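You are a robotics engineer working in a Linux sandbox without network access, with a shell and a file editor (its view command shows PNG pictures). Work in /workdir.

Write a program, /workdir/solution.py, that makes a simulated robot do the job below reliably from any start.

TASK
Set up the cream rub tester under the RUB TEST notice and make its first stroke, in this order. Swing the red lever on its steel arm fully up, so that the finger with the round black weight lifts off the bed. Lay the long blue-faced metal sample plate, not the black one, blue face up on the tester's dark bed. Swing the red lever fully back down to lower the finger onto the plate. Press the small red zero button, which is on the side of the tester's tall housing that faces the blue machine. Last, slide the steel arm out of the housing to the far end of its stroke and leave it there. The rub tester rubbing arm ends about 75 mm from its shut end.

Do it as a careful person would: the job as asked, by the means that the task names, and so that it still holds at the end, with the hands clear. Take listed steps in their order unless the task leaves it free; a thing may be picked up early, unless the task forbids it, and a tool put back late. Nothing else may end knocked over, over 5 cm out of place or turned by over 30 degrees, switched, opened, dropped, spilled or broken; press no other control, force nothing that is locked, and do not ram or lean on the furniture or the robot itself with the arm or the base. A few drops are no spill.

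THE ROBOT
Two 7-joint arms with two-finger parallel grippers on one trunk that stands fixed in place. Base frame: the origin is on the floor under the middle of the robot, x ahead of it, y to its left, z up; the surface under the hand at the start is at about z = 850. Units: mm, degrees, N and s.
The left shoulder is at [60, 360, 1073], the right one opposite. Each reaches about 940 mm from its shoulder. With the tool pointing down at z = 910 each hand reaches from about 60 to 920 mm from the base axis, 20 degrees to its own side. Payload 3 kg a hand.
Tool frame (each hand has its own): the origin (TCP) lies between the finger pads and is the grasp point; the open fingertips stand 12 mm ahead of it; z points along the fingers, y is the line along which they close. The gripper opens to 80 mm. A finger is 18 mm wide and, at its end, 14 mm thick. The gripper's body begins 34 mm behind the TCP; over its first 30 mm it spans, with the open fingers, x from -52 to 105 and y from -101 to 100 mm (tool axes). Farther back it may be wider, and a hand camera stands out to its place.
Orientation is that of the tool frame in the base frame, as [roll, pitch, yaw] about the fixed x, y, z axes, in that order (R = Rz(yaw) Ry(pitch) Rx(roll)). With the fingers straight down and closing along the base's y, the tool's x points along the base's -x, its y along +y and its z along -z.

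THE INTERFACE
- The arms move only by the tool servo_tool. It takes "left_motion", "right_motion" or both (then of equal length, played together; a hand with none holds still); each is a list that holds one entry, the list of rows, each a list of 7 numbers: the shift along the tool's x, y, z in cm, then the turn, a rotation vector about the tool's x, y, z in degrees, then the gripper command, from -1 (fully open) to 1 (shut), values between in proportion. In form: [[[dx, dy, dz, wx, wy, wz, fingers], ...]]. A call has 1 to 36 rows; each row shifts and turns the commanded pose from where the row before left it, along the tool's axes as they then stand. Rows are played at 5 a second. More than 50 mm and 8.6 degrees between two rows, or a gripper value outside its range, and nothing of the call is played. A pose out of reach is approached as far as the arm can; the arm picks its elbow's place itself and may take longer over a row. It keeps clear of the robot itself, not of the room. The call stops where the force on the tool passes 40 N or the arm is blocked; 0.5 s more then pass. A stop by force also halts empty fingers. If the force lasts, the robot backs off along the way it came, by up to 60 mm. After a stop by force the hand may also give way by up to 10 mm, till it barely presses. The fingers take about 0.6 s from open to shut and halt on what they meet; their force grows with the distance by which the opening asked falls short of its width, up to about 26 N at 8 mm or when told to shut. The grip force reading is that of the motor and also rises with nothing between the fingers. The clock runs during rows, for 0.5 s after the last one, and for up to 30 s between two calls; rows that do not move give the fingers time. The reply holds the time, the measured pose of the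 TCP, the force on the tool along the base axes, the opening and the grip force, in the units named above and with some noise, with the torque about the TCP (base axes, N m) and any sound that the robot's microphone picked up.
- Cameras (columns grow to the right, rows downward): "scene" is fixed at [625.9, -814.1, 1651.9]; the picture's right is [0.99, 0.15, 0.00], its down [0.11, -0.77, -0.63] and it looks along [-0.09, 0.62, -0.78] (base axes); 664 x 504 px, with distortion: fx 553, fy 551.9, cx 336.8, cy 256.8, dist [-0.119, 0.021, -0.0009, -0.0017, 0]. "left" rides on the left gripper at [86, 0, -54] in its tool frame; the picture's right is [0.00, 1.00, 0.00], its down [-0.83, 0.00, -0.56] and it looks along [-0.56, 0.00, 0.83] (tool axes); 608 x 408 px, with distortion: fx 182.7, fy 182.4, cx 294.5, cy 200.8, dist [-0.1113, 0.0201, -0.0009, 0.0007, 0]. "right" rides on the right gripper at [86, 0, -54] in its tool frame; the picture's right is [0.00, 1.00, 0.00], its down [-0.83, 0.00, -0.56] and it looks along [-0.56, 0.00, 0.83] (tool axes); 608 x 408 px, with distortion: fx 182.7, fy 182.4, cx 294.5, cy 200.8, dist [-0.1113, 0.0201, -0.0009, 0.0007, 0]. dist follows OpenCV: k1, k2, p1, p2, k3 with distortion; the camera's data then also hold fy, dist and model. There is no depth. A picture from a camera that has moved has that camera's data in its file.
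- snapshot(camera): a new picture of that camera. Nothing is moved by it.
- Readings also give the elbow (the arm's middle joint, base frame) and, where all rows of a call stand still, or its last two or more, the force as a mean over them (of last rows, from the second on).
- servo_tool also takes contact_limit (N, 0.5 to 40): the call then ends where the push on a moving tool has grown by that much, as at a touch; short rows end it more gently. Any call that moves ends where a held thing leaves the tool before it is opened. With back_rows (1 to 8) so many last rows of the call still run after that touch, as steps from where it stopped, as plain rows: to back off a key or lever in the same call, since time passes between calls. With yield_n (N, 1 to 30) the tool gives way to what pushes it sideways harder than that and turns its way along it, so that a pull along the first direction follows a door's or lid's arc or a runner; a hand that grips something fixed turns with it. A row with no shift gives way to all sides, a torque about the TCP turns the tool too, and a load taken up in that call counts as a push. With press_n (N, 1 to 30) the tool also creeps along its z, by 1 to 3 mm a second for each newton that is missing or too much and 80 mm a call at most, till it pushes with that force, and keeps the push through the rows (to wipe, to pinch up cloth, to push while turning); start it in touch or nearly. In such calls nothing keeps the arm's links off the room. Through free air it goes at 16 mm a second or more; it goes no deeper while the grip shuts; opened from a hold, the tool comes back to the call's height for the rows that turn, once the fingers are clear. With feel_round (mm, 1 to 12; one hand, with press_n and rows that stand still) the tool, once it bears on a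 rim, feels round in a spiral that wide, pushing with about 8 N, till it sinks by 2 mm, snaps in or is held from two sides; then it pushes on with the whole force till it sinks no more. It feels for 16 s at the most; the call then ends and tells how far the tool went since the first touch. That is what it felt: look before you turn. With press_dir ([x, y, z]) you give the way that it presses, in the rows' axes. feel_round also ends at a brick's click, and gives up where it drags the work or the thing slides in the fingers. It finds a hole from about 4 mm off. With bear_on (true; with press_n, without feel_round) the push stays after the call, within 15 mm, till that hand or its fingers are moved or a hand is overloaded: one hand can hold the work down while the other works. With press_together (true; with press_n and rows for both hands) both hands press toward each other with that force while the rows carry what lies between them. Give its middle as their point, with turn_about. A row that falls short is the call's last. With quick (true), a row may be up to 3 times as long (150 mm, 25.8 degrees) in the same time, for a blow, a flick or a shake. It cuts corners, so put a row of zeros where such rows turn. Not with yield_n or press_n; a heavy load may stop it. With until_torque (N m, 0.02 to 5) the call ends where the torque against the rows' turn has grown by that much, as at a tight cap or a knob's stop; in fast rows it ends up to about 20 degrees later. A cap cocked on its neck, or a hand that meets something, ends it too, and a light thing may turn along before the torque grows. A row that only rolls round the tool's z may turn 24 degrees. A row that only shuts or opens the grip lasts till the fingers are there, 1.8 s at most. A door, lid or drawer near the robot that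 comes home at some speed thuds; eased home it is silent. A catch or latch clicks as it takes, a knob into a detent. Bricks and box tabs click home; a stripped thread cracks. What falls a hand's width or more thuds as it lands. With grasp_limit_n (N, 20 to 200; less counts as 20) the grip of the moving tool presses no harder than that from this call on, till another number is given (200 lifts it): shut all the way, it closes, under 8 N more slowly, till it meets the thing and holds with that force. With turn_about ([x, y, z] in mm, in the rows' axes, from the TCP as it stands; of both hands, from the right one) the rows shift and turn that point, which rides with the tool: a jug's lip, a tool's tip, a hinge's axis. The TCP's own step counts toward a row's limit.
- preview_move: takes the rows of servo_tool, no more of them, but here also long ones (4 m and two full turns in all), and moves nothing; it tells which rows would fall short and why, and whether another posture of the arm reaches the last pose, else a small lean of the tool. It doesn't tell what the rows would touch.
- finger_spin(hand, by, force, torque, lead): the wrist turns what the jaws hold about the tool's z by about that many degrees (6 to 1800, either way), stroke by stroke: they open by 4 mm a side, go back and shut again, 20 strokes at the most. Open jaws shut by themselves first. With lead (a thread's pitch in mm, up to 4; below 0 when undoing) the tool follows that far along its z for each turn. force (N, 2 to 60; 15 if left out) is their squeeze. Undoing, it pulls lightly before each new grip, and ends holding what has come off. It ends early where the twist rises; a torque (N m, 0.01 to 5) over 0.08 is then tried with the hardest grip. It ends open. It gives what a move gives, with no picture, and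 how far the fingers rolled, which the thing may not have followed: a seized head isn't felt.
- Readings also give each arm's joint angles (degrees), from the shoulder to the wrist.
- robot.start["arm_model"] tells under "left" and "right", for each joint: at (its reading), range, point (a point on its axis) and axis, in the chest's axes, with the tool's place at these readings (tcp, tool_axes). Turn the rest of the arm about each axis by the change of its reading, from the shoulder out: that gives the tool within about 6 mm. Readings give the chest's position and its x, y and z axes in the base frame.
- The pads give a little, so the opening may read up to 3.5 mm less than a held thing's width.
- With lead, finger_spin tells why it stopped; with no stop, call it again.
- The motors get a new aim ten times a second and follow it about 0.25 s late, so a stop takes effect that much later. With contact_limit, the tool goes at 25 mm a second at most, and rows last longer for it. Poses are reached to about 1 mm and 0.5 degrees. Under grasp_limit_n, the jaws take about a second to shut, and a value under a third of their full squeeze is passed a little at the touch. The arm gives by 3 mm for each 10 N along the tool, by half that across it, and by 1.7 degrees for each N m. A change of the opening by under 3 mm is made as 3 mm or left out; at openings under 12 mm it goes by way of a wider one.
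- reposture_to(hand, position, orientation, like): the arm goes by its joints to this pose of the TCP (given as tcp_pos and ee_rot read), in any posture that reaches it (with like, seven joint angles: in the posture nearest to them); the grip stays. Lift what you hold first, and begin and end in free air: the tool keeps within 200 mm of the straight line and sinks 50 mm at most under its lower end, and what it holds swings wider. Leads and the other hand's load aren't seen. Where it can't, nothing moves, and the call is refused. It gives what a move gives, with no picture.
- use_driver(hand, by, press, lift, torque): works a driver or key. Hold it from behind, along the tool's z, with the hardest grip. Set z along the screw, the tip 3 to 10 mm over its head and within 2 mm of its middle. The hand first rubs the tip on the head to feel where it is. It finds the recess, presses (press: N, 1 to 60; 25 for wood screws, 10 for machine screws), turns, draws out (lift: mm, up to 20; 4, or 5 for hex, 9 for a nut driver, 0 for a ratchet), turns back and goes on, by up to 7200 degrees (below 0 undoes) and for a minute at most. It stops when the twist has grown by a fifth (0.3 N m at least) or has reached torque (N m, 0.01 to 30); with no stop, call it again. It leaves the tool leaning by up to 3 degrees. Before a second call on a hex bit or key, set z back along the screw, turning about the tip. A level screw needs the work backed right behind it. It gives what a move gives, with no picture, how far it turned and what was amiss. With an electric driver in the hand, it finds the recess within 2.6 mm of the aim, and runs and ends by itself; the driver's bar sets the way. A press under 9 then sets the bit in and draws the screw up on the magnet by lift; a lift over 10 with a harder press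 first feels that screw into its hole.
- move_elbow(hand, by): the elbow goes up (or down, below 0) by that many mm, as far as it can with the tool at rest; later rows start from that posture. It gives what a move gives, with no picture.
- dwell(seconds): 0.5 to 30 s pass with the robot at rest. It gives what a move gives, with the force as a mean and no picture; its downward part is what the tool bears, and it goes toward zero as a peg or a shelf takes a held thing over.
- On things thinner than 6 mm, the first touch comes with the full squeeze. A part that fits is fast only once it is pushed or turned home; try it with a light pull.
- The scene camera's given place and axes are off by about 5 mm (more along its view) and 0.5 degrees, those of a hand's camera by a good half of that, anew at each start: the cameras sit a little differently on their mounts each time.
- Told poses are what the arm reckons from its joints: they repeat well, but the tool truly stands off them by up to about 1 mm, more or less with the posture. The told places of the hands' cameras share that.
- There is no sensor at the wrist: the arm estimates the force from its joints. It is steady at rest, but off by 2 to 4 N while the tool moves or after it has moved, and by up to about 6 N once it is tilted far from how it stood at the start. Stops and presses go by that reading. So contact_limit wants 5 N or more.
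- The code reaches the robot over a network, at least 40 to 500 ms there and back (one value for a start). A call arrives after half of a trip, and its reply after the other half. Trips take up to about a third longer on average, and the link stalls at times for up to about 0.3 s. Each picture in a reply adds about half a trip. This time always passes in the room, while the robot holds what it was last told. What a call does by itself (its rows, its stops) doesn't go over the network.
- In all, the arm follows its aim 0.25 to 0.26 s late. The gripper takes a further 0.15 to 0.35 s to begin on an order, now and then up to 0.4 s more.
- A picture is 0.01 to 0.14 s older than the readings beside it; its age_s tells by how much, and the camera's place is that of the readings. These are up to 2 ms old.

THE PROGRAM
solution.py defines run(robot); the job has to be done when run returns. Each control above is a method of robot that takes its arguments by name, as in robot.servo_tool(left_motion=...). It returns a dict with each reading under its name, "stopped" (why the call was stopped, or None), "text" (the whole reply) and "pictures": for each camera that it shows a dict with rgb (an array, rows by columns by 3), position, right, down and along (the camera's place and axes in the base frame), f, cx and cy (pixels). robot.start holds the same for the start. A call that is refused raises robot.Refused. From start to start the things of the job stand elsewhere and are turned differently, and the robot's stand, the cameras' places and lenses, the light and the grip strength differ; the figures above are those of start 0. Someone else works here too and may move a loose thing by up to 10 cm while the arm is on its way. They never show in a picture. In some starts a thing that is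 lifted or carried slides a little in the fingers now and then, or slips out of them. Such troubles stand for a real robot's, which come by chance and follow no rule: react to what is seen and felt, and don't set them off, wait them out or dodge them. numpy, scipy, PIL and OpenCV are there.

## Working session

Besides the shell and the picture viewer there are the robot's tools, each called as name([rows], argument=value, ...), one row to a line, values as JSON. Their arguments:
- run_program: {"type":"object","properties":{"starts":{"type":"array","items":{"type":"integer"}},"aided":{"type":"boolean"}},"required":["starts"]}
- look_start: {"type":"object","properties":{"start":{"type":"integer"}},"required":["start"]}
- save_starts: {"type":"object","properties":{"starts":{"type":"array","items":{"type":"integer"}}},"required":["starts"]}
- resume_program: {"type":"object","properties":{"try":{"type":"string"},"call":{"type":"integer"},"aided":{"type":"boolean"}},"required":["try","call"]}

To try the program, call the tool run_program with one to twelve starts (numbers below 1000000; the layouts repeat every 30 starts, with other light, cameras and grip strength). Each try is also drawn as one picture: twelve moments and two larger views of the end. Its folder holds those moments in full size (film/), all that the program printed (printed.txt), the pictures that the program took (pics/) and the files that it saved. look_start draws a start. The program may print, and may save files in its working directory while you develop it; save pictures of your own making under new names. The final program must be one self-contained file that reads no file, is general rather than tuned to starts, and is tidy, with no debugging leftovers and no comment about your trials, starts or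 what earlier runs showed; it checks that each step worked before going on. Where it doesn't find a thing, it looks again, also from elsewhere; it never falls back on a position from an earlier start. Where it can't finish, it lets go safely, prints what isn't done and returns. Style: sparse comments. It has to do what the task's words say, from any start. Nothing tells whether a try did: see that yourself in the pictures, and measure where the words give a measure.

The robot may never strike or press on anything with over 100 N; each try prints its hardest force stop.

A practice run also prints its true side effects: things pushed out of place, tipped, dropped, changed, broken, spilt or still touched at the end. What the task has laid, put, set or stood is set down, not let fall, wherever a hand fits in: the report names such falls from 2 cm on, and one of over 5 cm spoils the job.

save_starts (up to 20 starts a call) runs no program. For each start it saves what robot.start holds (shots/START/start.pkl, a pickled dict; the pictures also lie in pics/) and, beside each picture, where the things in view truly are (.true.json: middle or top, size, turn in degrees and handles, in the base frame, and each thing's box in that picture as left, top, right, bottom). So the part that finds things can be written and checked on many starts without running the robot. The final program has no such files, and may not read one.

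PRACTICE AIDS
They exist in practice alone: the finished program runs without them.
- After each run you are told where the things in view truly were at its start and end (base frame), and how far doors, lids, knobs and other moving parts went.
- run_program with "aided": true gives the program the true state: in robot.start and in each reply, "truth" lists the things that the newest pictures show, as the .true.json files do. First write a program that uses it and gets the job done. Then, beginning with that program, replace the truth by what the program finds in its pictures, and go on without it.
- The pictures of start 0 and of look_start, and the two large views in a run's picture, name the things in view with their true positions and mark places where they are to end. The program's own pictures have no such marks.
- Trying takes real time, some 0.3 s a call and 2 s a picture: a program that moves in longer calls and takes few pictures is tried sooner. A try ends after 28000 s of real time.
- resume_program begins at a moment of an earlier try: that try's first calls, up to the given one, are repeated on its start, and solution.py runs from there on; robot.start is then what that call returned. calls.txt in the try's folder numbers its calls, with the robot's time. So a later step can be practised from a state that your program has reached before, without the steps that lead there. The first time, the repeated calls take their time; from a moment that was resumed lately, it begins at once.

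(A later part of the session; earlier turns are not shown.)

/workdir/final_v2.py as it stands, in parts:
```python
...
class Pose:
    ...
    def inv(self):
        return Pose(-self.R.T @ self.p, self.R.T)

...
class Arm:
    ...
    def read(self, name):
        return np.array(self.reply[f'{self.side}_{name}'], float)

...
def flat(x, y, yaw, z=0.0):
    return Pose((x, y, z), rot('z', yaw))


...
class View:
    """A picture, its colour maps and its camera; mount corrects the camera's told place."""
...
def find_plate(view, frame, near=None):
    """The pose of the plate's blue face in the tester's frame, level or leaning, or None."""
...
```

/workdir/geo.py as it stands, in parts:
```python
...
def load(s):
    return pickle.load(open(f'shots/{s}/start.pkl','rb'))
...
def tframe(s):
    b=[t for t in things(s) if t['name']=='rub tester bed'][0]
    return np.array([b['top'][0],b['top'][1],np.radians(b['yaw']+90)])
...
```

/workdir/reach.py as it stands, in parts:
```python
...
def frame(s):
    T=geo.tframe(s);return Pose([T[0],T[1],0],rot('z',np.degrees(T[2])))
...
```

View /workdir/runs/032_start2053/film.png

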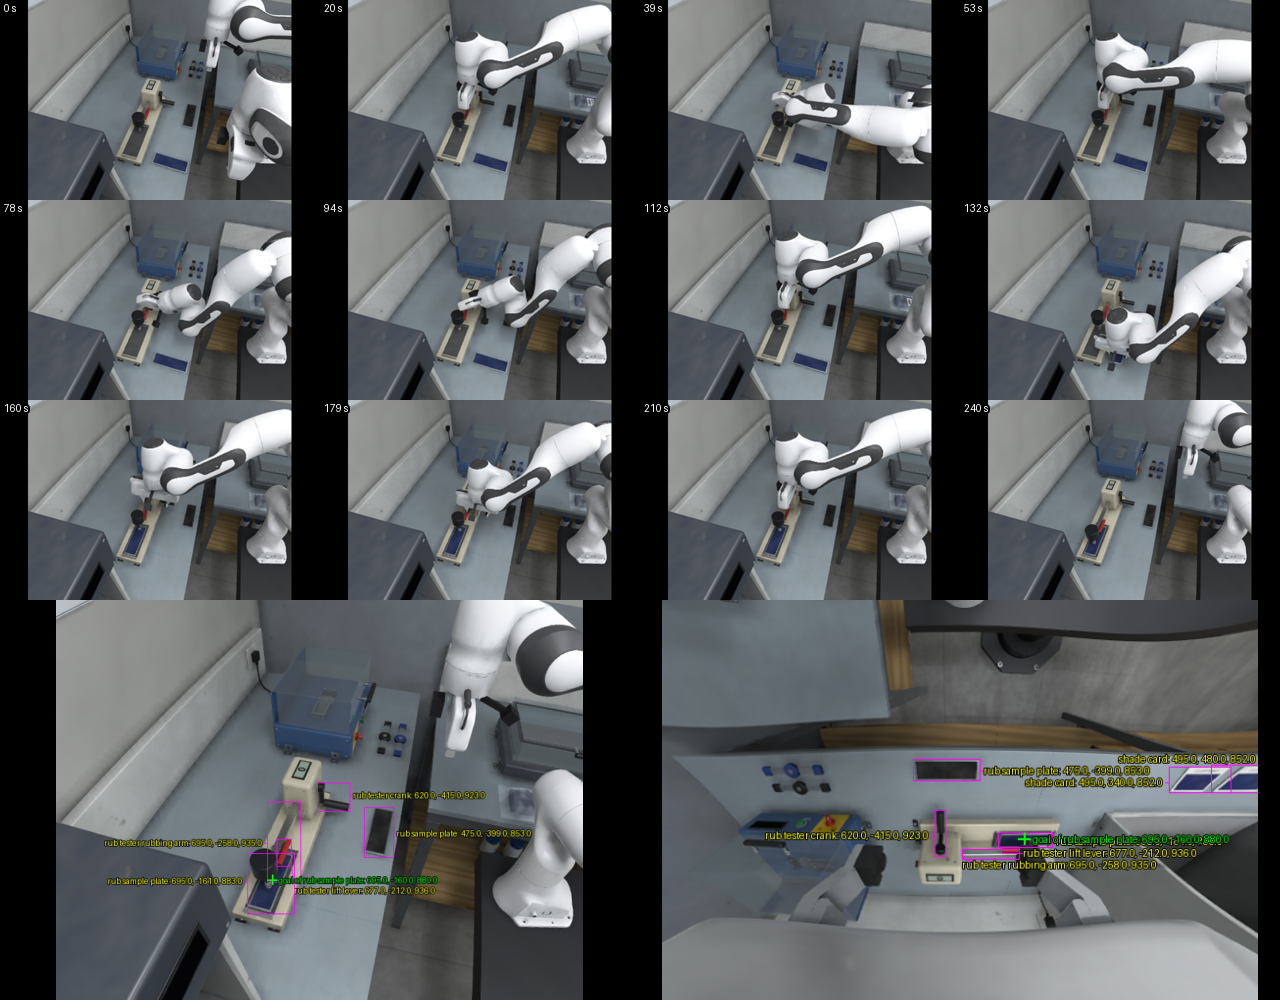

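run_program(starts=[3021,3022,3023,3024,3025,3026,3027,3028,3029,3033])

```text
start 3021: the program ran to its end; ended at 197 s after 120 calls; force stops 0; side effects: none; picture: runs/033_start3021/film.png
truly, at the start (base frame, mm): rub tester lift lever middle [727.0, -238.0, 936.0], turned to -0.0 degrees (shut 0.0, open 50.0); rub sample plate middle [563.0, 240.0, 853.0], turned -28.0 degrees; rub tester bed top [745.0, -110.0, 880.0], turned -90.0 degrees; rub tester rubbing arm middle [745.0, -285.0, 935.0], slid to 0.0 (shut 0.0, open 85.0); rub tester crank middle [670.0, -365.0, 923.0], turned to 0.0 degrees (shut 0.0, open 360.0); rub sample plate middle [525.0, -206.0, 853.0], turned -90.0 degrees; rub tester weighted finger middle [745.0, -170.0, 966.0], slid to -0.0 (shut 0.0, open 20.0); shade booth read button middle [637.0, 410.0, 1335.0], slid to -0.0 (shut 0.0, open 4.0)
truly, at the end (base frame, mm): rub tester lift lever middle [727.0, -162.0, 936.0], turned to 0.0 degrees (shut 0.0, open 50.0); rub sample plate middle [744.0, -109.0, 883.0], turned -90.0 degrees; rub tester bed top [745.0, -110.0, 880.0], turned -90.0 degrees; rub tester rubbing arm middle [745.0, -208.0, 935.0], slid to 76.6 (shut 0.0, open 85.0); shade booth light selector middle [634.0, 530.0, 1325.0], turned to 0.0 degrees (shut 0.0, open 120.0); shade booth read button middle [637.0, 410.0, 1335.0], slid to -0.0 (shut 0.0, open 4.0); rub tester crank middle [670.0, -365.0, 923.0], turned to 0.0 degrees (shut 0.0, open 360.0); shade card middle [545.0, 530.0, 852.0], turned -90.0 degrees; rub sample plate middle [525.0, -206.0, 853.0], turned -90.0 degrees; shade card middle [545.0, 390.0, 852.0], turned -90.0 degrees
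truly, parts that move: rub tester lift lever turns from 0 (shut) to 50 (open) degrees: -0 at the start, -0 to 50 on the way, 0 at the end; rub tester rubbing arm slides from 0 (shut) to 85 (open) mm: 0 at the start, 0 to 76.6 on the way, 76.6 at the end; rub tester crank turns from 0 (shut) to 360 (open) degrees: 0 at the start, 0 to 0 on the way, 0 at the end; rub tester weighted finger slides from 0 (shut) to 20 (open) mm: -0 at the start, -0 to 20 on the way, 6.6 at the end; shade booth read button slides from 0 (shut) to 4 (open) mm: -0 at the start, -0 to -0 on the way, -0 at the end; shade booth light selector turns from 0 (shut) to 120 (open) degrees: 0 at the start, 0 to 0 on the way, 0 at the end; hinge cycler power switch turns from 0 (shut) to 90 (open) degrees: 0 at the start, 0 to 0 on the way, 0 at the end; hinge cycler flex button slides from 0 (shut) to 4 (open) mm: -0 at the start, -0 to -0 on the way, -0 at the end
Done.

start 3022: the program ran to its end; ended at 252 s after 139 calls; force stops 0; side effects: none; picture: runs/033_start3022/film.png
truly, at the start (base frame, mm): rub tester lift lever middle [677.0, -288.0, 936.0], turned to -0.0 degrees (shut 0.0, open 50.0); rub sample plate middle [647.0, 23.0, 853.0], turned -164.0 degrees; rub tester bed top [695.0, -160.0, 880.0], turned -90.0 degrees; rub tester zero button middle [695.0, -478.0, 970.0], slid to -0.0 (shut 0.0, open 4.0); rub tester rubbing arm middle [695.0, -335.0, 935.0], slid to 0.0 (shut 0.0, open 85.0); rub tester crank middle [620.0, -415.0, 923.0], turned to 0.0 degrees (shut 0.0, open 360.0); rub sample plate middle [475.0, -445.0, 853.0], turned -90.0 degrees; rub tester weighted finger middle [695.0, -220.0, 966.0], slid to -0.0 (shut 0.0, open 20.0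); hinge cycler power switch middle [603.0, -730.0, 905.0], turned to 0.0 degrees (shut 0.0, open 90.0); knee hinge with blue pads middle [470.0, -785.0, 856.0], turned -90.0 degrees; hinge cycler flex button middle [607.0, -820.0, 912.0], slid to -0.0 (shut 0.0, open 4.0); knee hinge with black pads middle [525.0, -785.0, 856.0], turned -90.0 degrees; hinge cycler guard middle [715.0, -840.0, 1036.0], turned to -0.0 degrees (shut 0.0, open 85.0)
truly, at the end (base frame, mm): rub tester lift lever middle [677.0, -210.0, 936.0], turned to -0.0 degrees (shut 0.0, open 50.0); rub sample plate middle [695.0, -157.0, 883.0], turned 90.0 degrees; rub tester bed top [695.0, -160.0, 880.0], turned -90.0 degrees; rub tester zero button middle [695.0, -478.0, 970.0], slid to -0.0 (shut 0.0, open 4.0); rub tester rubbing arm middle [695.0, -257.0, 935.0], slid to 78.1 (shut 0.0, open 85.0); rub sample plate middle [475.0, -445.0, 853.0], turned -90.0 degrees; rub tester crank middle [620.0, -415.0, 923.0], turned to 0.0 degrees (shut 0.0, open 360.0); shade card middle [495.0, 480.0, 852.0], turned -90.0 degrees; shade card middle [495.0, 340.0, 852.0], turned -90.0 degrees
truly, parts that move: rub tester lift lever turns from 0 (shut) to 50 (open) degrees: -0 at the start, -0 to 50 on the way, -0 at the end; rub tester zero button slides from 0 (shut) to 4 (open) mm: -0 at the start, -0 to 4 on the way, -0 at the end; rub tester rubbing arm slides from 0 (shut) to 85 (open) mm: 0 at the start, 0 to 78.1 on the way, 78.1 at the end; rub tester crank turns from 0 (shut) to 360 (open) degrees: 0 at the start, 0 to 0 on the way, 0 at the end; rub tester weighted finger slides from 0 (shut) to 20 (open) mm: -0 at the start, -0 to 20 on the way, 6.6 at the end; hinge cycler power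 switch turns from 0 (shut) to 90 (open) degrees: 0 at the start, 0 to 0 on the way, 0 at the end; hinge cycler flex button slides from 0 (shut) to 4 (open) mm: -0 at the start, -0 to -0 on the way, -0 at the end; hinge cycler guard turns from 0 (shut) to 85 (open) degrees: -0 at the start, -0 to -0 on the way, -0 at the end
Done.

start 3023: the program ran to its end; ended at 205 s after 122 calls; force stops 0; side effects: none; picture: runs/033_start3023/film.png
truly, at the start (base frame, mm): rub tester lift lever middle [727.0, -238.0, 936.0], turned to -0.0 degrees (shut 0.0, open 50.0); rub sample plate middle [602.0, -48.0, 853.0], turned -173.0 degrees; rub tester bed top [745.0, -110.0, 880.0], turned -90.0 degrees; rub tester zero button middle [745.0, -428.0, 970.0], slid to -0.0 (shut 0.0, open 4.0); rub tester rubbing arm middle [745.0, -285.0, 935.0], slid to 0.0 (shut 0.0, open 85.0); rub tester weighted finger middle [745.0, -170.0, 966.0], slid to -0.0 (shut 0.0, open 20.0); rub tester crank middle [670.0, -365.0, 923.0], turned to 0.0 degrees (shut 0.0, open 360.0); rub sample plate middle [525.0, -382.0, 853.0], turned -90.0 degrees
truly, at the end (base frame, mm): rub tester lift lever middle [727.0, -162.0, 936.0], turned to 0.0 degrees (shut 0.0, open 50.0); rub sample plate middle [745.0, -111.0, 883.0], turned 90.0 degrees; rub tester bed top [745.0, -110.0, 880.0], turned -90.0 degrees; rub tester zero button middle [745.0, -428.0, 970.0], slid to -0.0 (shut 0.0, open 4.0); rub tester rubbing arm middle [745.0, -209.0, 935.0], slid to 76.4 (shut 0.0, open 85.0); rub sample plate middle [525.0, -382.0, 853.0], turned -90.0 degrees; shade card middle [545.0, 530.0, 852.0], turned -90.0 degrees; rub tester crank middle [670.0, -365.0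, 923.0], turned to 0.0 degrees (shut 0.0, open 360.0); shade card middle [545.0, 390.0, 852.0], turned -90.0 degrees
truly, parts that move: rub tester lift lever turns from 0 (shut) to 50 (open) degrees: -0 at the start, -0 to 50 on the way, 0 at the end; rub tester zero button slides from 0 (shut) to 4 (open) mm: -0 at the start, -0 to 4 on the way, -0 at the end; rub tester rubbing arm slides from 0 (shut) to 85 (open) mm: 0 at the start, 0 to 76.4 on the way, 76.4 at the end; rub tester weighted finger slides from 0 (shut) to 20 (open) mm: -0 at the start, -0 to 20 on the way, 6.6 at the end; rub tester crank turns from 0 (shut) to 360 (open) degrees: 0 at the start, 0 to 0 on the way, 0 at the end; hinge cycler power switch turns from 0 (shut) to 90 (open) degrees: 0 at the start, 0 to 0 on the way, 0 at the end; hinge cycler flex button slides from 0 (shut) to 4 (open) mm: -0 at the start, -0 to -0 on the way, -0 at the end; hinge cycler guard turns from 0 (shut) to 85 (open) degrees: -0 at the start, -0 to -0 on the way, -0 at the end
Done.

start 3024: the program ran to its end; ended at 193 s after 114 calls; force stops 0; side effects: none; picture: runs/033_start3024/film.png
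truly, at the start (base frame, mm): rub tester lift lever middle [727.0, -288.0, 936.0], turned to -0.0 degrees (shut 0.0, open 50.0); rub sample plate middle [615.0, -21.0, 853.0], turned 44.0 degrees; rub tester bed top [745.0, -160.0, 880.0], turned -90.0 degrees; rub tester zero button middle [745.0, -478.0, 970.0], slid to -0.0 (shut 0.0, open 4.0); rub tester rubbing arm middle [745.0, -335.0, 935.0], slid to 0.0 (shut 0.0, open 85.0); rub sample plate middle [525.0, -349.0, 853.0], turned -90.0 degrees; rub tester weighted finger middle [745.0, -220.0, 966.0], slid to -0.0 (shut 0.0, open 20.0); rub tester crank middle [670.0, -415.0, 923.0], turned to 0.0 degrees (shut 0.0, open 360.0); sealed test bag middle [44.0, -610.0, 867.0], turned 90.0 degrees
truly, at the end (base frame, mm): rub tester lift lever middle [727.0, -210.0, 936.0], turned to 0.0 degrees (shut 0.0, open 50.0); rub sample plate middle [746.0, -161.0, 883.0], turned -90.0 degrees; rub tester bed top [745.0, -160.0, 880.0], turned -90.0 degrees; rub tester zero button middle [745.0, -478.0, 970.0], slid to -0.0 (shut 0.0, open 4.0); rub tester rubbing arm middle [745.0, -256.0, 935.0], slid to 78.8 (shut 0.0, open 85.0); rub sample plate middle [525.0, -349.0, 853.0], turned -90.0 degrees; rub tester crank middle [670.0, -415.0, 923.0], turned to 0.0 degrees (shut 0.0, open 360.0); shade card middle [545.0, 480.0, 852.0], turned -90.0 degrees; shade card middle [545.0, 340.0, 852.0], turned -90.0 degrees
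truly, parts that move: rub tester lift lever turns from 0 (shut) to 50 (open) degrees: -0 at the start, -0 to 50 on the way, 0 at the end; rub tester zero button slides from 0 (shut) to 4 (open) mm: -0 at the start, -0 to 4 on the way, -0 at the end; rub tester rubbing arm slides from 0 (shut) to 85 (open) mm: 0 at the start, 0 to 78.8 on the way, 78.8 at the end; rub tester weighted finger slides from 0 (shut) to 20 (open) mm: -0 at the start, -0 to 20 on the way, 6.6 at the end; rub tester crank turns from 0 (shut) to 360 (open) degrees: 0 at the start, 0 to 0 on the way, 0 at the end; hinge cycler power switch turns from 0 (shut) to 90 (open) degrees: 0 at the start, 0 to 0 on the way, 0 at the end; hinge cycler flex button slides from 0 (shut) to 4 (open) mm: -0 at the start, -0 to -0 on the way, -0 at the end; hinge cycler guard turns from 0 (shut) to 85 (open) degrees: -0 at the start, -0 to -0 on the way, -0 at the end
Done.

start 3025: the program ran to its end; ended at 185 s after 115 calls; force stops 0; side effects: none; picture: runs/033_start3025/film.png
truly, at the start (base frame, mm): rub tester lift lever middle [727.0, -238.0, 936.0], turned to -0.0 degrees (shut 0.0, open 50.0); rub sample plate middle [603.0, -140.0, 853.0], turned 127.0 degrees; rub tester bed top [745.0, -110.0, 880.0], turned -90.0 degrees; rub tester zero button middle [745.0, -428.0, 970.0], slid to -0.0 (shut 0.0, open 4.0); rub tester rubbing arm middle [745.0, -285.0, 935.0], slid to 0.0 (shut 0.0, open 85.0); rub sample plate middle [525.0, -437.0, 853.0], turned -90.0 degrees; rub tester crank middle [670.0, -365.0, 923.0], turned to 0.0 degrees (shut 0.0, open 360.0); hinge cycler power switch middle [653.0, -680.0, 905.0], turned to 0.0 degrees (shut 0.0, open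 90.0); knee hinge with blue pads middle [520.0, -735.0, 856.0], turned -90.0 degrees; knee hinge with black pads middle [575.0, -735.0, 856.0], turned -90.0 degrees; hinge cycler flex button middle [657.0, -770.0, 912.0], slid to -0.0 (shut 0.0, open 4.0)
truly, at the end (base frame, mm): rub tester lift lever middle [727.0, -160.0, 936.0], turned to 0.0 degrees (shut 0.0, open 50.0); rub sample plate middle [744.0, -109.0, 883.0], turned 90.0 degrees; rub tester bed top [745.0, -110.0, 880.0], turned -90.0 degrees; rub tester zero button middle [745.0, -428.0, 970.0], slid to -0.0 (shut 0.0, open 4.0); rub tester rubbing arm middle [745.0, -207.0, 935.0], slid to 78.0 (shut 0.0, open 85.0); rub sample plate middle [525.0, -437.0, 853.0], turned -90.0 degrees; rub tester crank middle [670.0, -365.0, 923.0], turned to 0.0 degrees (shut 0.0, open 360.0); shade card middle [545.0, 530.0, 852.0], turned -90.0 degrees; shade card middle [545.0, 390.0, 852.0], turned -90.0 degrees
truly, parts that move: rub tester lift lever turns from 0 (shut) to 50 (open) degrees: -0 at the start, -0 to 50 on the way, 0 at the end; rub tester zero button slides from 0 (shut) to 4 (open) mm: -0 at the start, -0 to 4 on the way, -0 at the end; rub tester rubbing arm slides from 0 (shut) to 85 (open) mm: 0 at the start, 0 to 78 on the way, 78 at the end; rub tester crank turns from 0 (shut) to 360 (open) degrees: 0 at the start, 0 to 0 on the way, 0 at the end; hinge cycler power switch turns from 0 (shut) to 90 (open) degrees: 0 at the start, 0 to 0 on the way, 0 at the end; hinge cycler flex button slides from 0 (shut) to 4 (open) mm: -0 at the start, -0 to -0 on the way, -0 at the end; rub tester weighted finger slides from 0 (shut) to 20 (open) mm: -0 at the start, -0 to 20 on the way,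 6.6 at the end; hinge cycler guard turns from 0 (shut) to 85 (open) degrees: -0 at the start, -0 to -0 on the way, -0 at the end
Done.

start 3026: the program ran to its end; ended at 229 s after 124 calls; force stops 0; side effects: none; picture: runs/033_start3026/film.png
truly, at the start (base frame, mm): rub tester lift lever middle [677.0, -238.0, 936.0], turned to -0.0 degrees (shut 0.0, open 50.0); rub sample plate middle [536.0, 26.0, 853.0], turned -41.0 degrees; rub tester bed top [695.0, -110.0, 880.0], turned -90.0 degrees; rub tester zero button middle [695.0, -428.0, 970.0], slid to -0.0 (shut 0.0, open 4.0); rub tester rubbing arm middle [695.0, -285.0, 935.0], slid to 0.0 (shut 0.0, open 85.0); rub sample plate middle [475.0, -376.0, 853.0], turned -90.0 degrees; rub tester crank middle [620.0, -365.0, 923.0], turned to 0.0 degrees (shut 0.0, open 360.0); rub tester weighted finger middle [695.0, -170.0, 966.0], slid to -0.0 (shut 0.0, open 20.0); hinge cycler power switch middle [603.0, -680.0, 905.0], turned to 0.0 degrees (shut 0.0, open 90.0)
truly, at the end (base frame, mm): rub tester lift lever middle [677.0, -161.0, 936.0], turned to 0.0 degrees (shut 0.0, open 50.0); rub sample plate middle [695.0, -109.0, 883.0], turned -90.0 degrees; rub tester bed top [695.0, -110.0, 880.0], turned -90.0 degrees; rub tester zero button middle [695.0, -428.0, 970.0], slid to -0.0 (shut 0.0, open 4.0); rub tester rubbing arm middle [695.0, -208.0, 935.0], slid to 77.1 (shut 0.0, open 85.0); rub sample plate middle [475.0, -376.0, 853.0], turned -90.0 degrees; rub tester crank middle [620.0, -365.0, 923.0], turned to 0.0 degrees (shut 0.0, open 360.0); shade card middle [495.0, 530.0, 852.0], turned -90.0 degrees; shade card middle [495.0, 390.0, 852.0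], turned -90.0 degrees
truly, parts that move: rub tester lift lever turns from 0 (shut) to 50 (open) degrees: -0 at the start, -0 to 50 on the way, 0 at the end; rub tester zero button slides from 0 (shut) to 4 (open) mm: -0 at the start, -0 to 4 on the way, -0 at the end; rub tester rubbing arm slides from 0 (shut) to 85 (open) mm: 0 at the start, 0 to 77.1 on the way, 77.1 at the end; rub tester crank turns from 0 (shut) to 360 (open) degrees: 0 at the start, 0 to 0 on the way, 0 at the end; rub tester weighted finger slides from 0 (shut) to 20 (open) mm: -0 at the start, -0 to 20 on the way, 6.6 at the end; hinge cycler power switch turns from 0 (shut) to 90 (open) degrees: 0 at the start, 0 to 0 on the way, 0 at the end; hinge cycler flex button slides from 0 (shut) to 4 (open) mm: -0 at the start, -0 to -0 on the way, -0 at the end; hinge cycler guard turns from 0 (shut) to 85 (open) degrees: -0 at the start, -0 to -0 on the way, -0 at the end
Done.

start 3027: the program ran to its end; ended at 213 s after 127 calls; force stops 0; side effects: none; picture: runs/033_start3027/film.png
truly, at the start (base frame, mm): rub tester lift lever middle [727.0, -338.0, 936.0], turned to -0.0 degrees (shut 0.0, open 50.0); rub sample plate middle [512.0, 119.0, 853.0], turned 95.0 degrees; rub tester bed top [745.0, -210.0, 880.0], turned -90.0 degrees; rub tester zero button middle [745.0, -528.0, 970.0], slid to -0.0 (shut 0.0, open 4.0); rub tester rubbing arm middle [745.0, -385.0, 935.0], slid to 0.0 (shut 0.0, open 85.0); rub tester weighted finger middle [745.0, -270.0, 966.0], slid to -0.0 (shut 0.0, open 20.0); rub tester crank middle [670.0, -465.0, 923.0], turned to 0.0 degrees (shut 0.0, open 360.0); rub sample plate middle [525.0, -292.0, 853.0], turned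 -90.0 degrees; shade card middle [545.0, 290.0, 852.0], turned -90.0 degrees; hinge cycler power switch middle [653.0, -780.0, 905.0], turned to 0.0 degrees (shut 0.0, open 90.0); knee hinge with blue pads middle [520.0, -835.0, 856.0], turned -90.0 degrees
truly, at the end (base frame, mm): rub tester lift lever middle [727.0, -261.0, 936.0], turned to -0.0 degrees (shut 0.0, open 50.0); rub sample plate middle [744.0, -212.0, 883.0], turned 90.0 degrees; rub tester bed top [745.0, -210.0, 880.0], turned -90.0 degrees; rub tester zero button middle [745.0, -528.0, 970.0], slid to -0.0 (shut 0.0, open 4.0); rub tester rubbing arm middle [745.0, -308.0, 935.0], slid to 77.3 (shut 0.0, open 85.0); rub sample plate middle [525.0, -292.0, 853.0], turned -90.0 degrees; rub tester crank middle [670.0, -465.0, 923.0], turned to 0.0 degrees (shut 0.0, open 360.0); shade card middle [545.0, 430.0, 852.0], turned -90.0 degrees
truly, parts that move: rub tester lift lever turns from 0 (shut) to 50 (open) degrees: -0 at the start, -0 to 50 on the way, -0 at the end; rub tester zero button slides from 0 (shut) to 4 (open) mm: -0 at the start, -0 to 4 on the way, -0 at the end; rub tester rubbing arm slides from 0 (shut) to 85 (open) mm: 0 at the start, 0 to 77.3 on the way, 77.3 at the end; rub tester weighted finger slides from 0 (shut) to 20 (open) mm: -0 at the start, -0 to 20 on the way, 6.6 at the end; rub tester crank turns from 0 (shut) to 360 (open) degrees: 0 at the start, 0 to 0 on the way, 0 at the end; hinge cycler power switch turns from 0 (shut) to 90 (open) degrees: 0 at the start, 0 to 0 on the way, 0 at the end; hinge cycler flex button slides from 0 (shut) to 4 (open) mm: -0 at the start, -0 to -0 on the way, -0 at the end; hinge cycler guard turns from 0 (shut)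 to 85 (open) degrees: -0 at the start, -0 to -0 on the way, -0 at the end
Done.

start 3028: the program ran to its end; ended at 206 s after 118 calls; force stops 0; side effects: none; picture: runs/033_start3028/film.png
truly, at the start (base frame, mm): rub tester lift lever middle [627.0, -238.0, 936.0], turned to -0.0 degrees (shut 0.0, open 50.0); rub sample plate middle [458.0, 192.0, 853.0], turned -117.0 degrees; rub tester bed top [645.0, -110.0, 880.0], turned -90.0 degrees; rub tester zero button middle [645.0, -428.0, 970.0], slid to -0.0 (shut 0.0, open 4.0); rub tester rubbing arm middle [645.0, -285.0, 935.0], slid to 0.0 (shut 0.0, open 85.0); rub tester crank middle [570.0, -365.0, 923.0], turned to 0.0 degrees (shut 0.0, open 360.0); rub sample plate middle [425.0, -423.0, 853.0], turned -90.0 degrees; rub tester weighted finger middle [645.0, -170.0, 966.0], slid to -0.0 (shut 0.0, open 20.0); hinge cycler power switch middle [553.0, -680.0, 905.0], turned to 0.0 degrees (shut 0.0, open 90.0)
truly, at the end (base frame, mm): rub tester lift lever middle [627.0, -161.0, 936.0], turned to 0.0 degrees (shut 0.0, open 50.0); rub sample plate middle [643.0, -112.0, 883.0], turned 89.0 degrees; rub tester bed top [645.0, -110.0, 880.0], turned -90.0 degrees; rub tester zero button middle [645.0, -428.0, 970.0], slid to -0.0 (shut 0.0, open 4.0); rub tester rubbing arm middle [645.0, -208.0, 935.0], slid to 77.0 (shut 0.0, open 85.0); rub tester crank middle [570.0, -365.0, 923.0], turned to 0.0 degrees (shut 0.0, open 360.0); rub sample plate middle [425.0, -423.0, 853.0], turned -90.0 degrees; shade card middle [445.0, 530.0, 852.0], turned -90.0 degrees; shade card middle [445.0, 390.0, 852.0], turned -90.0 degrees
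truly, parts that move: rub tester lift lever turns from 0 (shut) to 50 (open) degrees: -0 at the start, -0 to 50 on the way, 0 at the end; rub tester zero button slides from 0 (shut) to 4 (open) mm: -0 at the start, -0 to 4 on the way, -0 at the end; rub tester rubbing arm slides from 0 (shut) to 85 (open) mm: 0 at the start, 0 to 77 on the way, 77 at the end; rub tester crank turns from 0 (shut) to 360 (open) degrees: 0 at the start, 0 to 0 on the way, 0 at the end; rub tester weighted finger slides from 0 (shut) to 20 (open) mm: -0 at the start, -0 to 20 on the way, 6.6 at the end; hinge cycler power switch turns from 0 (shut) to 90 (open) degrees: 0 at the start, 0 to 0 on the way, 0 at the end; hinge cycler flex button slides from 0 (shut) to 4 (open) mm: -0 at the start, -0 to -0 on the way, -0 at the end; hinge cycler guard turns from 0 (shut) to 85 (open) degrees: -0 at the start, -0 to -0 on the way, -0 at the end
Done.

start 3029: the program ran to its end; ended at 262 s after 136 calls; force stops 0; side effects: none; picture: runs/033_start3029/film.png
truly, at the start (base frame, mm): rub tester lift lever middle [577.0, -488.0, 936.0], turned to -0.0 degrees (shut 0.0, open 50.0); rub sample plate middle [530.0, -192.0, 853.0], turned -22.0 degrees; rub tester bed top [595.0, -360.0, 880.0], turned -90.0 degrees; rub tester zero button middle [595.0, -678.0, 970.0], slid to -0.0 (shut 0.0, open 4.0); rub tester rubbing arm middle [595.0, -535.0, 935.0], slid to 0.0 (shut 0.0, open 85.0); rub tester weighted finger middle [595.0, -420.0, 966.0], slid to -0.0 (shut 0.0, open 20.0); rub sample plate middle [405.0, -500.0, 853.0], turned -90.0 degrees; rub tester crank middle [520.0, -615.0, 923.0], turned to 0.0 degrees (shut 0.0, open 360.0); shade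 booth read button middle [487.0, 160.0, 1335.0], slid to -0.0 (shut 0.0, open 4.0); shade card middle [395.0, 140.0, 852.0], turned -90.0 degrees; shade booth light selector middle [484.0, 280.0, 1325.0], turned to 0.0 degrees (shut 0.0, open 120.0)
truly, at the end (base frame, mm): rub tester lift lever middle [577.0, -410.0, 936.0], turned to 0.0 degrees (shut 0.0, open 50.0); rub sample plate middle [595.0, -360.0, 883.0], turned -90.0 degrees; rub tester bed top [595.0, -360.0, 880.0], turned -90.0 degrees; rub tester zero button middle [595.0, -678.0, 970.0], slid to -0.0 (shut 0.0, open 4.0); rub tester rubbing arm middle [595.0, -456.0, 935.0], slid to 78.5 (shut 0.0, open 85.0); shade booth power switch middle [483.0, 390.0, 1325.0], turned to 0.0 degrees (shut 0.0, open 90.0); shade booth light selector middle [484.0, 280.0, 1325.0], turned to 0.0 degrees (shut 0.0, open 120.0); rub tester weighted finger middle [595.0, -341.0, 972.0], slid to 6.6 (shut 0.0, open 20.0); rub sample plate middle [405.0, -500.0, 853.0], turned -90.0 degrees; foam sample middle [405.0, 640.0, 858.0], turned -90.0 degrees; rub tester crank middle [520.0, -615.0, 923.0], turned to 0.0 degrees (shut 0.0, open 360.0); shade booth read button middle [487.0, 160.0, 1335.0], slid to -0.0 (shut 0.0, open 4.0); thickness gauge lift lever middle [615.0, 731.0, 1000.0], turned to -0.0 degrees (shut 0.0, open 45.0); foam sample middle [405.0, 750.0, 856.0], turned -90.0 degrees; shade card middle [395.0, 280.0, 852.0], turned -90.0 degrees
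truly, parts that move: rub tester lift lever turns from 0 (shut) to 50 (open) degrees: -0 at the start, -0 to 50 on the way, 0 at the end; rub tester zero button slides from 0 (shut) to 4 (open) mm: -0 at the start, -0 to 4 on the way, -0 at the end; rub tester rubbing arm slides from 0 (shut) to 85 (open) mm: 0 at the start, 0 to 78.5 on the way, 78.5 at the end; rub tester weighted finger slides from 0 (shut) to 20 (open) mm: -0 at the start, -0 to 20 on the way, 6.6 at the end; rub tester crank turns from 0 (shut) to 360 (open) degrees: 0 at the start, 0 to 0 on the way, 0 at the end; shade booth read button slides from 0 (shut) to 4 (open) mm: -0 at the start, -0 to -0 on the way, -0 at the end; shade booth light selector turns from 0 (shut) to 120 (open) degrees: 0 at the start, 0 to 0 on the way, 0 at the end; shade booth power switch turns from 0 (shut) to 90 (open) degrees: 0 at the start, 0 to 0 on the way, 0 at the end
Done.

start 3033: the program ran to its end; ended at 197 s after 121 calls; force stops 0; side effects: none; picture: runs/033_start3033/film.png
truly, at the start (base frame, mm): rub tester lift lever middle [683.0, 275.0, 936.0], turned to -0.0 degrees (shut 0.0, open 50.0); rub sample plate middle [448.0, 331.0, 853.0], turned -130.0 degrees; rub tester bed top [605.0, 378.0, 880.0], turned -45.0 degrees; rub tester rubbing arm middle [728.0, 255.0, 935.0], slid to 0.0 (shut 0.0, open 85.0); rub tester weighted finger middle [647.0, 336.0, 966.0], slid to -0.0 (shut 0.0, open 20.0); rub sample plate middle [660.0, 12.0, 853.0], turned -45.0 degrees; rub tester crank middle [732.0, 145.0, 923.0], turned to 0.0 degrees (shut 0.0, open 360.0); shade card middle [110.0, 590.0, 852.0], turned -45.0 degrees
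truly, at the end (base frame, mm): rub tester lift lever middle [628.0, 329.0, 936.0], turned to -0.0 degrees (shut 0.0, open 50.0); rub sample plate middle [604.0, 378.0, 883.0], turned 135.0 degrees; rub tester bed top [605.0, 378.0, 880.0], turned -45.0 degrees; rub tester rubbing arm middle [674.0, 309.0, 935.0], slid to 77.2 (shut 0.0, open 85.0); sealed test bag middle [427.0, -436.0, 867.0], turned 135.0 degrees; rub tester weighted finger middle [592.0, 390.0, 972.0], slid to 6.6 (shut 0.0, open 20.0); seal tester lid middle [539.0, -681.0, 990.0], turned to -0.0 degrees (shut 0.0, open 85.0)
truly, parts that move: rub tester lift lever turns from 0 (shut) to 50 (open) degrees: -0 at the start, -0 to 50 on the way, -0 at the end; rub tester rubbing arm slides from 0 (shut) to 85 (open) mm: 0 at the start, 0 to 77.2 on the way, 77.2 at the end; rub tester weighted finger slides from 0 (shut) to 20 (open) mm: -0 at the start, -0 to 20 on the way, 6.6 at the end; rub tester crank turns from 0 (shut) to 360 (open) degrees: 0 at the start, 0 to 0 on the way, 0 at the end; seal tester lid turns from 0 (shut) to 85 (open) degrees: -0 at the start, -0 to -0 on the way, -0 at the end; hinge cycler power switch turns from 0 (shut) to 90 (open) degrees: 0 at the start, 0 to 0 on the way, 0 at the end; hinge cycler flex button slides from 0 (shut) to 4 (open) mm: -0 at the start, -0 to -0 on the way, -0 at the end; hinge cycler guard turns from 0 (shut) to 85 (open) degrees: -0 at the start, -0 to -0 on the way, -0 at the end
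Done.
```

```bash
cd /workdir; ls runs/033_start3022/pics | head -8; for d in runs/032* runs/033*; do echo "$d $(awk '$4=="snapshot"{printf "%s ", $1}' $d/calls.txt) | $(awk '{print $4}' $d/calls.txt | sort | uniq -c | tr -s ' \n' ' ')"; done; cat runs/033_start3022/printed.txt
```

```text
000_left.json
000_left.png
000_right.json
000_right.png
000_scene.json
000_scene.png
004_right.json
004_right.png
runs/032_start2042 3 5 7 10 26 49 50 51 55 57 66 68 74 77 80 86 90 110 120 130  |  1 reposture_to 110 servo_tool 20 snapshot 
runs/032_start2052 3 5 7 10 28 51 52 54 60 63 67 74 77 96 106 117  |  2 reposture_to 100 servo_tool 16 snapshot 
runs/032_start2053 3 5 7 10 30 55 56 57 59 65 67 71 77 80 100 110 120  |  2 reposture_to 103 servo_tool 17 snapshot 
runs/032_start2054 3 5 8 11 29 50 51 52 54 57 63 66 69 76 80 100 112 122  |  1 reposture_to 104 servo_tool 18 snapshot 
runs/032_start2055 3 5 7 10 30 51 52 53 56 58 64 67 71 77 83 102 112 122  |  3 reposture_to 102 servo_tool 18 snapshot 
runs/032_start2056 3 5 7 10 29 48 49 50 53 55 63 65 71 73 77 83 86 106 117 128  |  2 reposture_to 108 servo_tool 20 snapshot 
runs/032_start2057 3 6 8 11 32 51 52 53 55 57 63 66 70 76 79 98 110 120  |  1 reposture_to 102 servo_tool 18 snapshot 
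runs/032_start2058 3 5 7 10 25 42 43 44 46 48 54 56 60 67 70 88 99 109  |  92 servo_tool 18 snapshot 
runs/032_start2059 3 5 7 10 25 43 44 45 47 49 56 63 67 74 76 82 84 87 93 99 117 127 137  |  2 reposture_to 114 servo_tool 23 snapshot 
runs/032_start2060 4 6 8 11 28 48 49 50 53 55 62 65 68 75 77 80 98 109 121  |  103 servo_tool 19 snapshot 
runs/033_start3021 3 6 8 11 27 48 49 50 54 60 63 67 74 77 95 106 118  |  1 reposture_to 102 servo_tool 17 snapshot 
runs/033_start3022 3 5 7 10 31 52 53 56 62 65 73 75 81 84 87 94 97 116 127 137  |  2 reposture_to 117 servo_tool 20 snapshot 
runs/033_start3023 4 7 9 12 28 51 52 54 60 62 66 72 78 100 110 120  |  1 reposture_to 105 servo_tool 16 snapshot 
runs/033_start3024 3 5 7 10 25 44 45 48 54 57 61 67 71 89 100 113  |  98 servo_tool 16 snapshot 
runs/033_start3025 3 5 7 10 30 48 49 51 58 60 63 69 73 92 102 113  |  1 reposture_to 98 servo_tool 16 snapshot 
runs/033_start3026 3 5 7 10 30 54 55 57 64 66 69 75 78 99 111 122  |  2 reposture_to 106 servo_tool 16 snapshot 
runs/033_start3027 4 6 8 12 30 50 51 52 55 57 64 66 70 76 82 103 113 125  |  2 reposture_to 107 servo_tool 18 snapshot 
runs/033_start3028 3 5 7 10 27 45 46 47 49 52 58 61 65 71 77 97 107 117  |  1 reposture_to 99 servo_tool 18 snapshot 
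runs/033_start3029 4 6 8 11 26 43 44 47 55 57 63 68 70 76 78 82 88 91 112 123 134  |  115 servo_tool 21 snapshot 
runs/033_start3033 3 5 7 10 27 47 48 51 58 60 63 69 72 91 109 120  |  1 reposture_to 104 servo_tool 16 snapshot 
Done.
```

```bash
cd /workdir && cat > t30.py <<'E'
import sys, glob, json, numpy as np, geo
from PIL import Image
exec(open('final_v2.py').read())
for d in sys.argv[1:]:
    s = int(d.split('start')[1]); T = geo.tframe(s % 30); frame = flat(T[0], T[1], np.degrees(T[2]))
    out = []
    for f in sorted(glob.glob(d + '/pics/*.png')):
        n = int(f.split('/')[-1][:3])
        if n < 40 or 'scene' in f: continue
        p = json.load(open(f[:-4] + '.json')); p['rgb'] = np.array(Image.open(f).convert('RGB'))
        v = View(p); cam = frame.inv() @ v.pose
        tcp = cam((0, 0, 0)) - cam.R @ np.array([0, 86 * -0.83 + 54 * 0.56, 86 * -0.56 - 54 * 0.83])
        pl = find_plate(v, frame) if tcp[2] > 930 else None
        out.append(f"{n}:tcp{tcp.round().astype(int).tolist()}" + (f" P{pl.p[:2].round().astype(int).tolist()}/{pl.yaw % 180:.0f}/t{pl.tilt:.0f}" if pl else ''))
    print(s, ' '.join(out[:-2]).replace(', ', ','), '\n')
E
python3 t30.py runs/032_start2042 runs/032_start2056 runs/032_start2059 runs/032_start2060 runs/033_start3022 runs/033_start3029 runs/033_start3021
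cat > solution.py <<'E'
def run(robot):
    print(robot.start.get('heard'))
    for side in ('right', 'left'):
        robot.snapshot(camera=side)
E
sed -n '101,110p' runs/032_start2053/calls.txt | tr '\n' ';'; echo; sed -n '96,106p' runs/033_start3021/calls.txt | tr '\n' ';'; echo; sed -n '92,109p' runs/033_start3033/calls.txt | tr '\n' ';'
```

```text
2042 65:tcp[-51,-110,1076] 66:tcp[-51,-110,1076] 73:tcp[-148,336,965] P[-159,323]/68/t0 75:tcp[-156,322,965] P[-159,322]/68/t0 87:tcp[-165,110,962] P[-165,110]/62/t0 90:tcp[-181,78,966] P[-162,110]/62/t0 97:tcp[-181,77,879] 101:tcp[-120,37,879] 104:tcp[0,37,902] 111:tcp[-30,9,1062] P[0,0]/90/t0 116:tcp[-50,-111,1076] P[1,-2]/90/t0 139:tcp[-50,-111,1075] P[0,-2]/90/t0 

2056 61:tcp[-49,-111,1076] 62:tcp[-49,-111,1076] 66:tcp[-128,60,1081] P[-212,177]/120/t0 69:tcp[-226,212,966] P[-213,183]/120/t0 79:tcp[-30,9,1060] P[-203,94]/131/t0 81:tcp[-226,117,966] P[-207,91]/131/t0 89:tcp[-227,118,879] 91:tcp[-120,39,879] 96:tcp[0,39,900] 103:tcp[-29,9,1061] P[-2,4]/90/t0 106:tcp[-50,-111,1076] P[-2,-3]/90/t0 129:tcp[-49,-111,1076] P[-3,-3]/90/t0 

2059 54:tcp[-51,-110,1077] 55:tcp[-51,-110,1077] 59:tcp[-200,305,966] P[-203,329]/95/t0 61:tcp[-201,296,967] P[-203,329]/95/t0 69:tcp[-201,295,878] 79:tcp[-30,10,1061] P[-129,18]/89/t0 84:tcp[-128,13,965] P[-132,14]/89/t0 94:tcp[-165,110,962] P[-167,108]/89/t0 96:tcp[-163,147,966] P[-163,111]/89/t0 103:tcp[-162,145,879] 105:tcp[-120,39,878] 109:tcp[-1,37,899] 115:tcp[-31,9,1060] P[0,3]/90/t0 122:tcp[-50,-110,1076] P[-3,0]/90/t0 143:tcp[-50,-109,1076] P[-3,0]/90/t0 

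2060 62:tcp[-48,-108,1076] 63:tcp[-48,-108,1076] 67:tcp[-129,62,1081] P[-226,193]/63/t0 70:tcp[-242,159,966] P[-226,193]/63/t0 78:tcp[-242,160,879] 82:tcp[-119,39,879] 86:tcp[0,39,901] 94:tcp[-29,11,1061] P[1,8]/90/t0 96:tcp[1,45,966] P[1,4]/90/t0 100:tcp[-48,-108,1076] P[1,3]/90/t0 121:tcp[-49,-108,1075] P[0,3]/90/t0 

3022 66:tcp[-49,-108,1074] P[-50,185]/15/t0 67:tcp[-49,-109,1075] P[-51,185]/15/t0 70:tcp[-84,159,965] P[-50,186]/16/t0 78:tcp[-86,157,966] P[17,170]/16/t0 82:tcp[21,168,965] P[20,164]/16/t0 92:tcp[-162,113,962] P[-160,107]/15/t0 95:tcp[-199,102,966] P[-165,109]/16/t0 102:tcp[-197,102,879] 105:tcp[-120,40,880] 109:tcp[0,40,902] 117:tcp[-27,10,1061] P[0,7]/90/t0 120:tcp[-49,-109,1076] P[-2,3]/90/t0 142:tcp[-48,-109,1075] P[-2,3]/90/t0 

3029 56:tcp[-51,-109,1075] P[-68,164]/158/t0 57:tcp[-51,-109,1075] P[-69,164]/158/t0 61:tcp[-66,169,965] P[-65,165]/158/t0 72:tcp[-167,112,963] P[-164,112]/163/t0 75:tcp[-202,126,966] P[-169,114]/163/t0 82:tcp[-202,127,879] 88:tcp[-31,12,1061] P[-143,54]/90/t0 91:tcp[-142,90,966] P[-144,55]/90/t0 98:tcp[-142,90,878] 100:tcp[-122,39,879] 105:tcp[-1,40,902] 112:tcp[-31,11,1061] P[-4,4]/90/t0 115:tcp[-51,-109,1077] P[-3,-2]/90/t0 139:tcp[-50,-109,1077] P[-3,-2]/90/t0 

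3021 61:tcp[-49,-110,1076] 62:tcp[-50,-110,1076] 68:tcp[-211,368,966] P[-183,351]/152/t0 75:tcp[-216,368,878] 79:tcp[-121,38,879] 84:tcp[-1,39,900] 92:tcp[-30,10,1061] P[-1,1]/90/t0 96:tcp[-49,-110,1077] P[-2,-1]/90/t0 117:tcp[-49,-110,1076] P[-2,-2]/90/t0 

101 194.0 s servo_tool;102 195.9 s servo_tool;103 197.7 s servo_tool;104 198.8 s servo_tool;105 199.8 s servo_tool;106 201.3 s servo_tool;107 203.4 s servo_tool;108 209.6 s servo_tool;109 211.3 s servo_tool;110 211.7 s snapshot;
96 155.4 s servo_tool;97 156.2 s servo_tool;98 157.8 s servo_tool;99 159.4 s servo_tool;100 160.3 s servo_tool;101 161.1 s servo_tool;102 162.3 s servo_tool;103 163.4 s servo_tool;104 169.3 s servo_tool;105 170.1 s servo_tool;106 170.2 s snapshot;
92 139.4 s servo_tool;93 140.9 s servo_tool;94 142.7 s reposture_to;95 143.5 s servo_tool;96 149.2 s servo_tool;97 153.9 s servo_tool;98 154.7 s servo_tool;99 156.4 s servo_tool;100 158.0 s servo_tool;101 158.7 s servo_tool;102 159.5 s servo_tool;103 160.7 s servo_tool;104 162.0 s servo_tool;105 169.4 s servo_tool;106 171.8 s servo_tool;107 172.5 s servo_tool;108 173.3 s servo_tool;109 173.4 s snapshot;
```

```bash
cd /workdir && python3 t30.py runs/032_start205[234578] runs/033_start302[345678] runs/033_start3033 | grep . | sed 's/\/t0//g; s/tcp//g' | cut -c1-330
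```

```text
2052 64:[-50,-112,1077] P[-113,152]/34 65:[-50,-112,1077] P[-113,152]/34 68:[-143,124,966] P[-112,148]/34 75:[-144,125,880] 79:[-120,36,880] 84:[0,36,901] 92:[-29,9,1061] P[2,-2]/90 95:[-49,-111,1076] P[3,1]/90 117:[-48,-112,1076] P[3,1]/90 
2053 71:[-49,-110,1077] 72:[-49,-110,1077] 75:[-217,56,966] P[-181,51]/177 83:[-218,53,879] 86:[-120,36,880] 91:[0,36,901] 98:[-29,9,1061] P[0,-2]/90 101:[-49,-111,1077] P[1,-2]/90 124:[-50,-110,1075] P[0,-2]/90 
2054 64:[-52,-109,1075] 65:[-52,-109,1075] 68:[-131,61,1081] P[-177,378]/8 72:[-210,372,965] P[-176,378]/9 79:[-211,374,879] 83:[-122,38,878] 87:[-2,39,901] 95:[-30,10,1061] P[-3,4]/90 100:[-50,-109,1076] P[-6,-1]/90 123:[-50,-108,1077] P[-6,-1]/90 
2055 66:[-49,-112,1075] 67:[-50,-112,1075] 72:[-197,297,966] P[-189,325]/76 74:[-201,287,967] P[-190,324]/76 81:[-201,286,878] 85:[-121,35,878] 90:[-1,35,900] 97:[-29,8,1061] P[-4,-5]/90 105:[-50,-111,1075] P[0,-6]/90 127:[-49,-110,1076] P[1,-6]/90 
2057 42:[-49,-110,1075] 65:[-50,-111,1076] 66:[-50,-111,1076] 69:[-129,60,1081] P[-202,215]/40 72:[-226,189,966] P[-200,212]/40 79:[-228,190,879] 83:[-120,38,879] 88:[0,39,901] 95:[-31,10,1061] P[0,4]/90 98:[-50,-111,1076] P[-2,0]/89 121:[-51,-111,1076] P[-3,-1]/90 
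2058 55:[-50,-111,1076] 56:[-50,-111,1076] 59:[-129,60,1081] P[-209,2]/137 62:[-237,30,966] P[-211,2]/137 69:[-237,30,879] 72:[-120,37,879] 77:[-1,37,901] 85:[-30,9,1061] P[-2,-1]/89 89:[-49,-111,1076] P[1,-4]/89 110:[-50,-111,1075] P[0,-4]/89 
3023 63:[-50,-110,1075] P[-145,60]/7 64:[-50,-110,1075] P[-145,60]/7 67:[-181,57,965] P[-146,63]/7 74:[-183,57,879] 77:[-120,38,879] 82:[0,39,901] 89:[-31,8,1062] P[0,1]/90 97:[-50,-109,1075] P[-4,-3]/90 122:[-50,-111,1077] P[-4,-3]/90 
3024 56:[-49,-112,1076] P[-121,134]/44 57:[-49,-112,1076] P[-121,134]/44 60:[-153,112,967] P[-123,138]/43 68:[-155,112,880] 72:[-117,37,880] 77:[1,36,903] 84:[-27,7,1063] P[-1,-8]/89 89:[-48,-111,1076] P[8,-7]/89 110:[-48,-112,1077] P[8,-7]/89 
3025 59:[-51,-112,1075] P[-139,-35]/127 60:[-51,-112,1075] P[-139,-35]/127 63:[-165,-1,966] P[-143,-34]/127 71:[-164,-2,879] 74:[-121,36,879] 78:[-1,37,902] 85:[-30,7,1061] P[-4,-2]/90 90:[-50,-111,1075] P[-1,-6]/90 112:[-50,-111,1076] P[-1,-6]/91 
3026 70:[-50,-111,1077] P[-160,135]/139 71:[-50,-110,1077] P[-160,135]/139 73:[-188,159,966] P[-161,136]/139 82:[-187,161,879] 85:[-120,38,880] 89:[-1,37,903] 96:[-30,10,1062] P[-2,2]/90 99:[-50,-111,1077] P[-2,0]/90 124:[-50,-110,1076] P[-1,0]/90 
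3027 64:[-51,-111,1076] 65:[-51,-111,1076] 69:[-129,60,1081] P[-232,324]/95 72:[-236,365,966] P[-236,329]/95 80:[-237,366,879] 83:[-122,36,878] 88:[-2,36,899] 95:[-30,8,1060] P[-5,-3]/90 102:[-50,-111,1076] P[-1,-6]/90 126:[-50,-110,1075] P[-1,-5]/90 
3028 57:[-49,-110,1077] 58:[-49,-110,1077] 61:[-130,59,1081] P[-187,303]/63 65:[-204,268,966] P[-188,303]/63 72:[-204,268,879] 76:[-120,37,878] 82:[-1,35,900] 89:[-30,10,1061] P[0,-2]/90 96:[-49,-110,1076] P[-1,0]/90 120:[-48,-110,1077] P[0,0]/90 
3033 59:[-49,-110,1075] P[-144,76]/5 60:[-49,-110,1075] P[-144,76]/5 63:[-181,73,965] P[-144,76]/5 72:[-182,74,878] 75:[-120,38,878] 79:[-1,38,899] 86:[-30,10,1060] P[-2,1]/90 90:[-50,-110,1075] P[-1,-1]/90 112:[-49,-110,1074] P[0,-1]/90 
```

resume_program(try="032_start2053", call=106)

```text
start 2053: the program ran to its end; ended at 202 s after 2 calls; force stops 0; side effects: none; picture: runs/034_start2053/film.png
truly, at the start (base frame, mm): rub tester lift lever middle [677.0, -288.0, 936.0], turned to -0.0 degrees (shut 0.0, open 50.0); rub sample plate middle [514.0, -108.0, 853.0], turned -3.0 degrees; rub tester bed top [695.0, -160.0, 880.0], turned -90.0 degrees; rub tester rubbing arm middle [695.0, -335.0, 935.0], slid to 0.0 (shut 0.0, open 85.0); rub tester crank middle [620.0, -415.0, 923.0], turned to 0.0 degrees (shut 0.0, open 360.0); rub sample plate middle [475.0, -399.0, 853.0], turned -90.0 degrees; rub tester weighted finger middle [695.0, -220.0, 966.0], slid to -0.0 (shut 0.0, open 20.0)
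truly, at the end (base frame, mm): rub tester lift lever middle [677.0, -286.0, 936.0], turned to -0.0 degrees (shut 0.0, open 50.0); rub sample plate middle [695.0, -161.0, 883.0], turned -90.0 degrees; rub tester bed top [695.0, -160.0, 880.0], turned -90.0 degrees; rub tester zero button middle [695.0, -478.0, 970.0], slid to -0.0 (shut 0.0, open 4.0); rub tester rubbing arm middle [695.0, -332.0, 935.0], slid to 2.9 (shut 0.0, open 85.0); rub tester crank middle [620.0, -415.0, 923.0], turned to 0.0 degrees (shut 0.0, open 360.0); rub sample plate middle [475.0, -399.0, 853.0], turned -90.0 degrees; rub tester weighted finger middle [695.0, -217.0, 972.0], slid to 6.5 (shut 0.0, open 20.0); knee hinge with black pads middle [525.0, -785.0, 856.0], turned -90.0 degrees; hinge cycler guard middle [715.0, -840.0, 1036.0], turned to -0.0 degrees (shut 0.0, open 85.0); knee hinge with blue pads middle [470.0, -785.0, 856.0], turned -90.0 degrees; shade card middle [495.0, 480.0, 852.0], turned -90.0 degrees; hinge cycler swing arm middle [745.0, -889.0, 955.0], turned to -0.0 degrees (shut 0.0, open 60.0); shade card middle [495.0, 340.0, 852.0], turned -90.0 degrees
truly, parts that move: rub tester lift lever turns from 0 (shut) to 50 (open) degrees: -0 at the start, -0 to 50 on the way, -0 at the end; rub tester rubbing arm slides from 0 (shut) to 85 (open) mm: 0 at the start, 0 to 4.7 on the way, 2.9 at the end; rub tester crank turns from 0 (shut) to 360 (open) degrees: 0 at the start, 0 to 0 on the way, 0 at the end; rub tester weighted finger slides from 0 (shut) to 20 (open) mm: -0 at the start, -0 to 20 on the way, 6.5 at the end; hinge cycler power switch turns from 0 (shut) to 90 (open) degrees: 0 at the start, 0 to 0 on the way, 0 at the end; hinge cycler flex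 button slides from 0 (shut) to 4 (open) mm: -0 at the start, -0 to -0 on the way, -0 at the end; hinge cycler guard turns from 0 (shut) to 85 (open) degrees: -0 at the start, -0 to -0 on the way, -0 at the end; hinge cycler swing arm turns from 0 (shut) to 60 (open) degrees: -0 at the start, -0 to -0 on the way, -0 at the end
None
```

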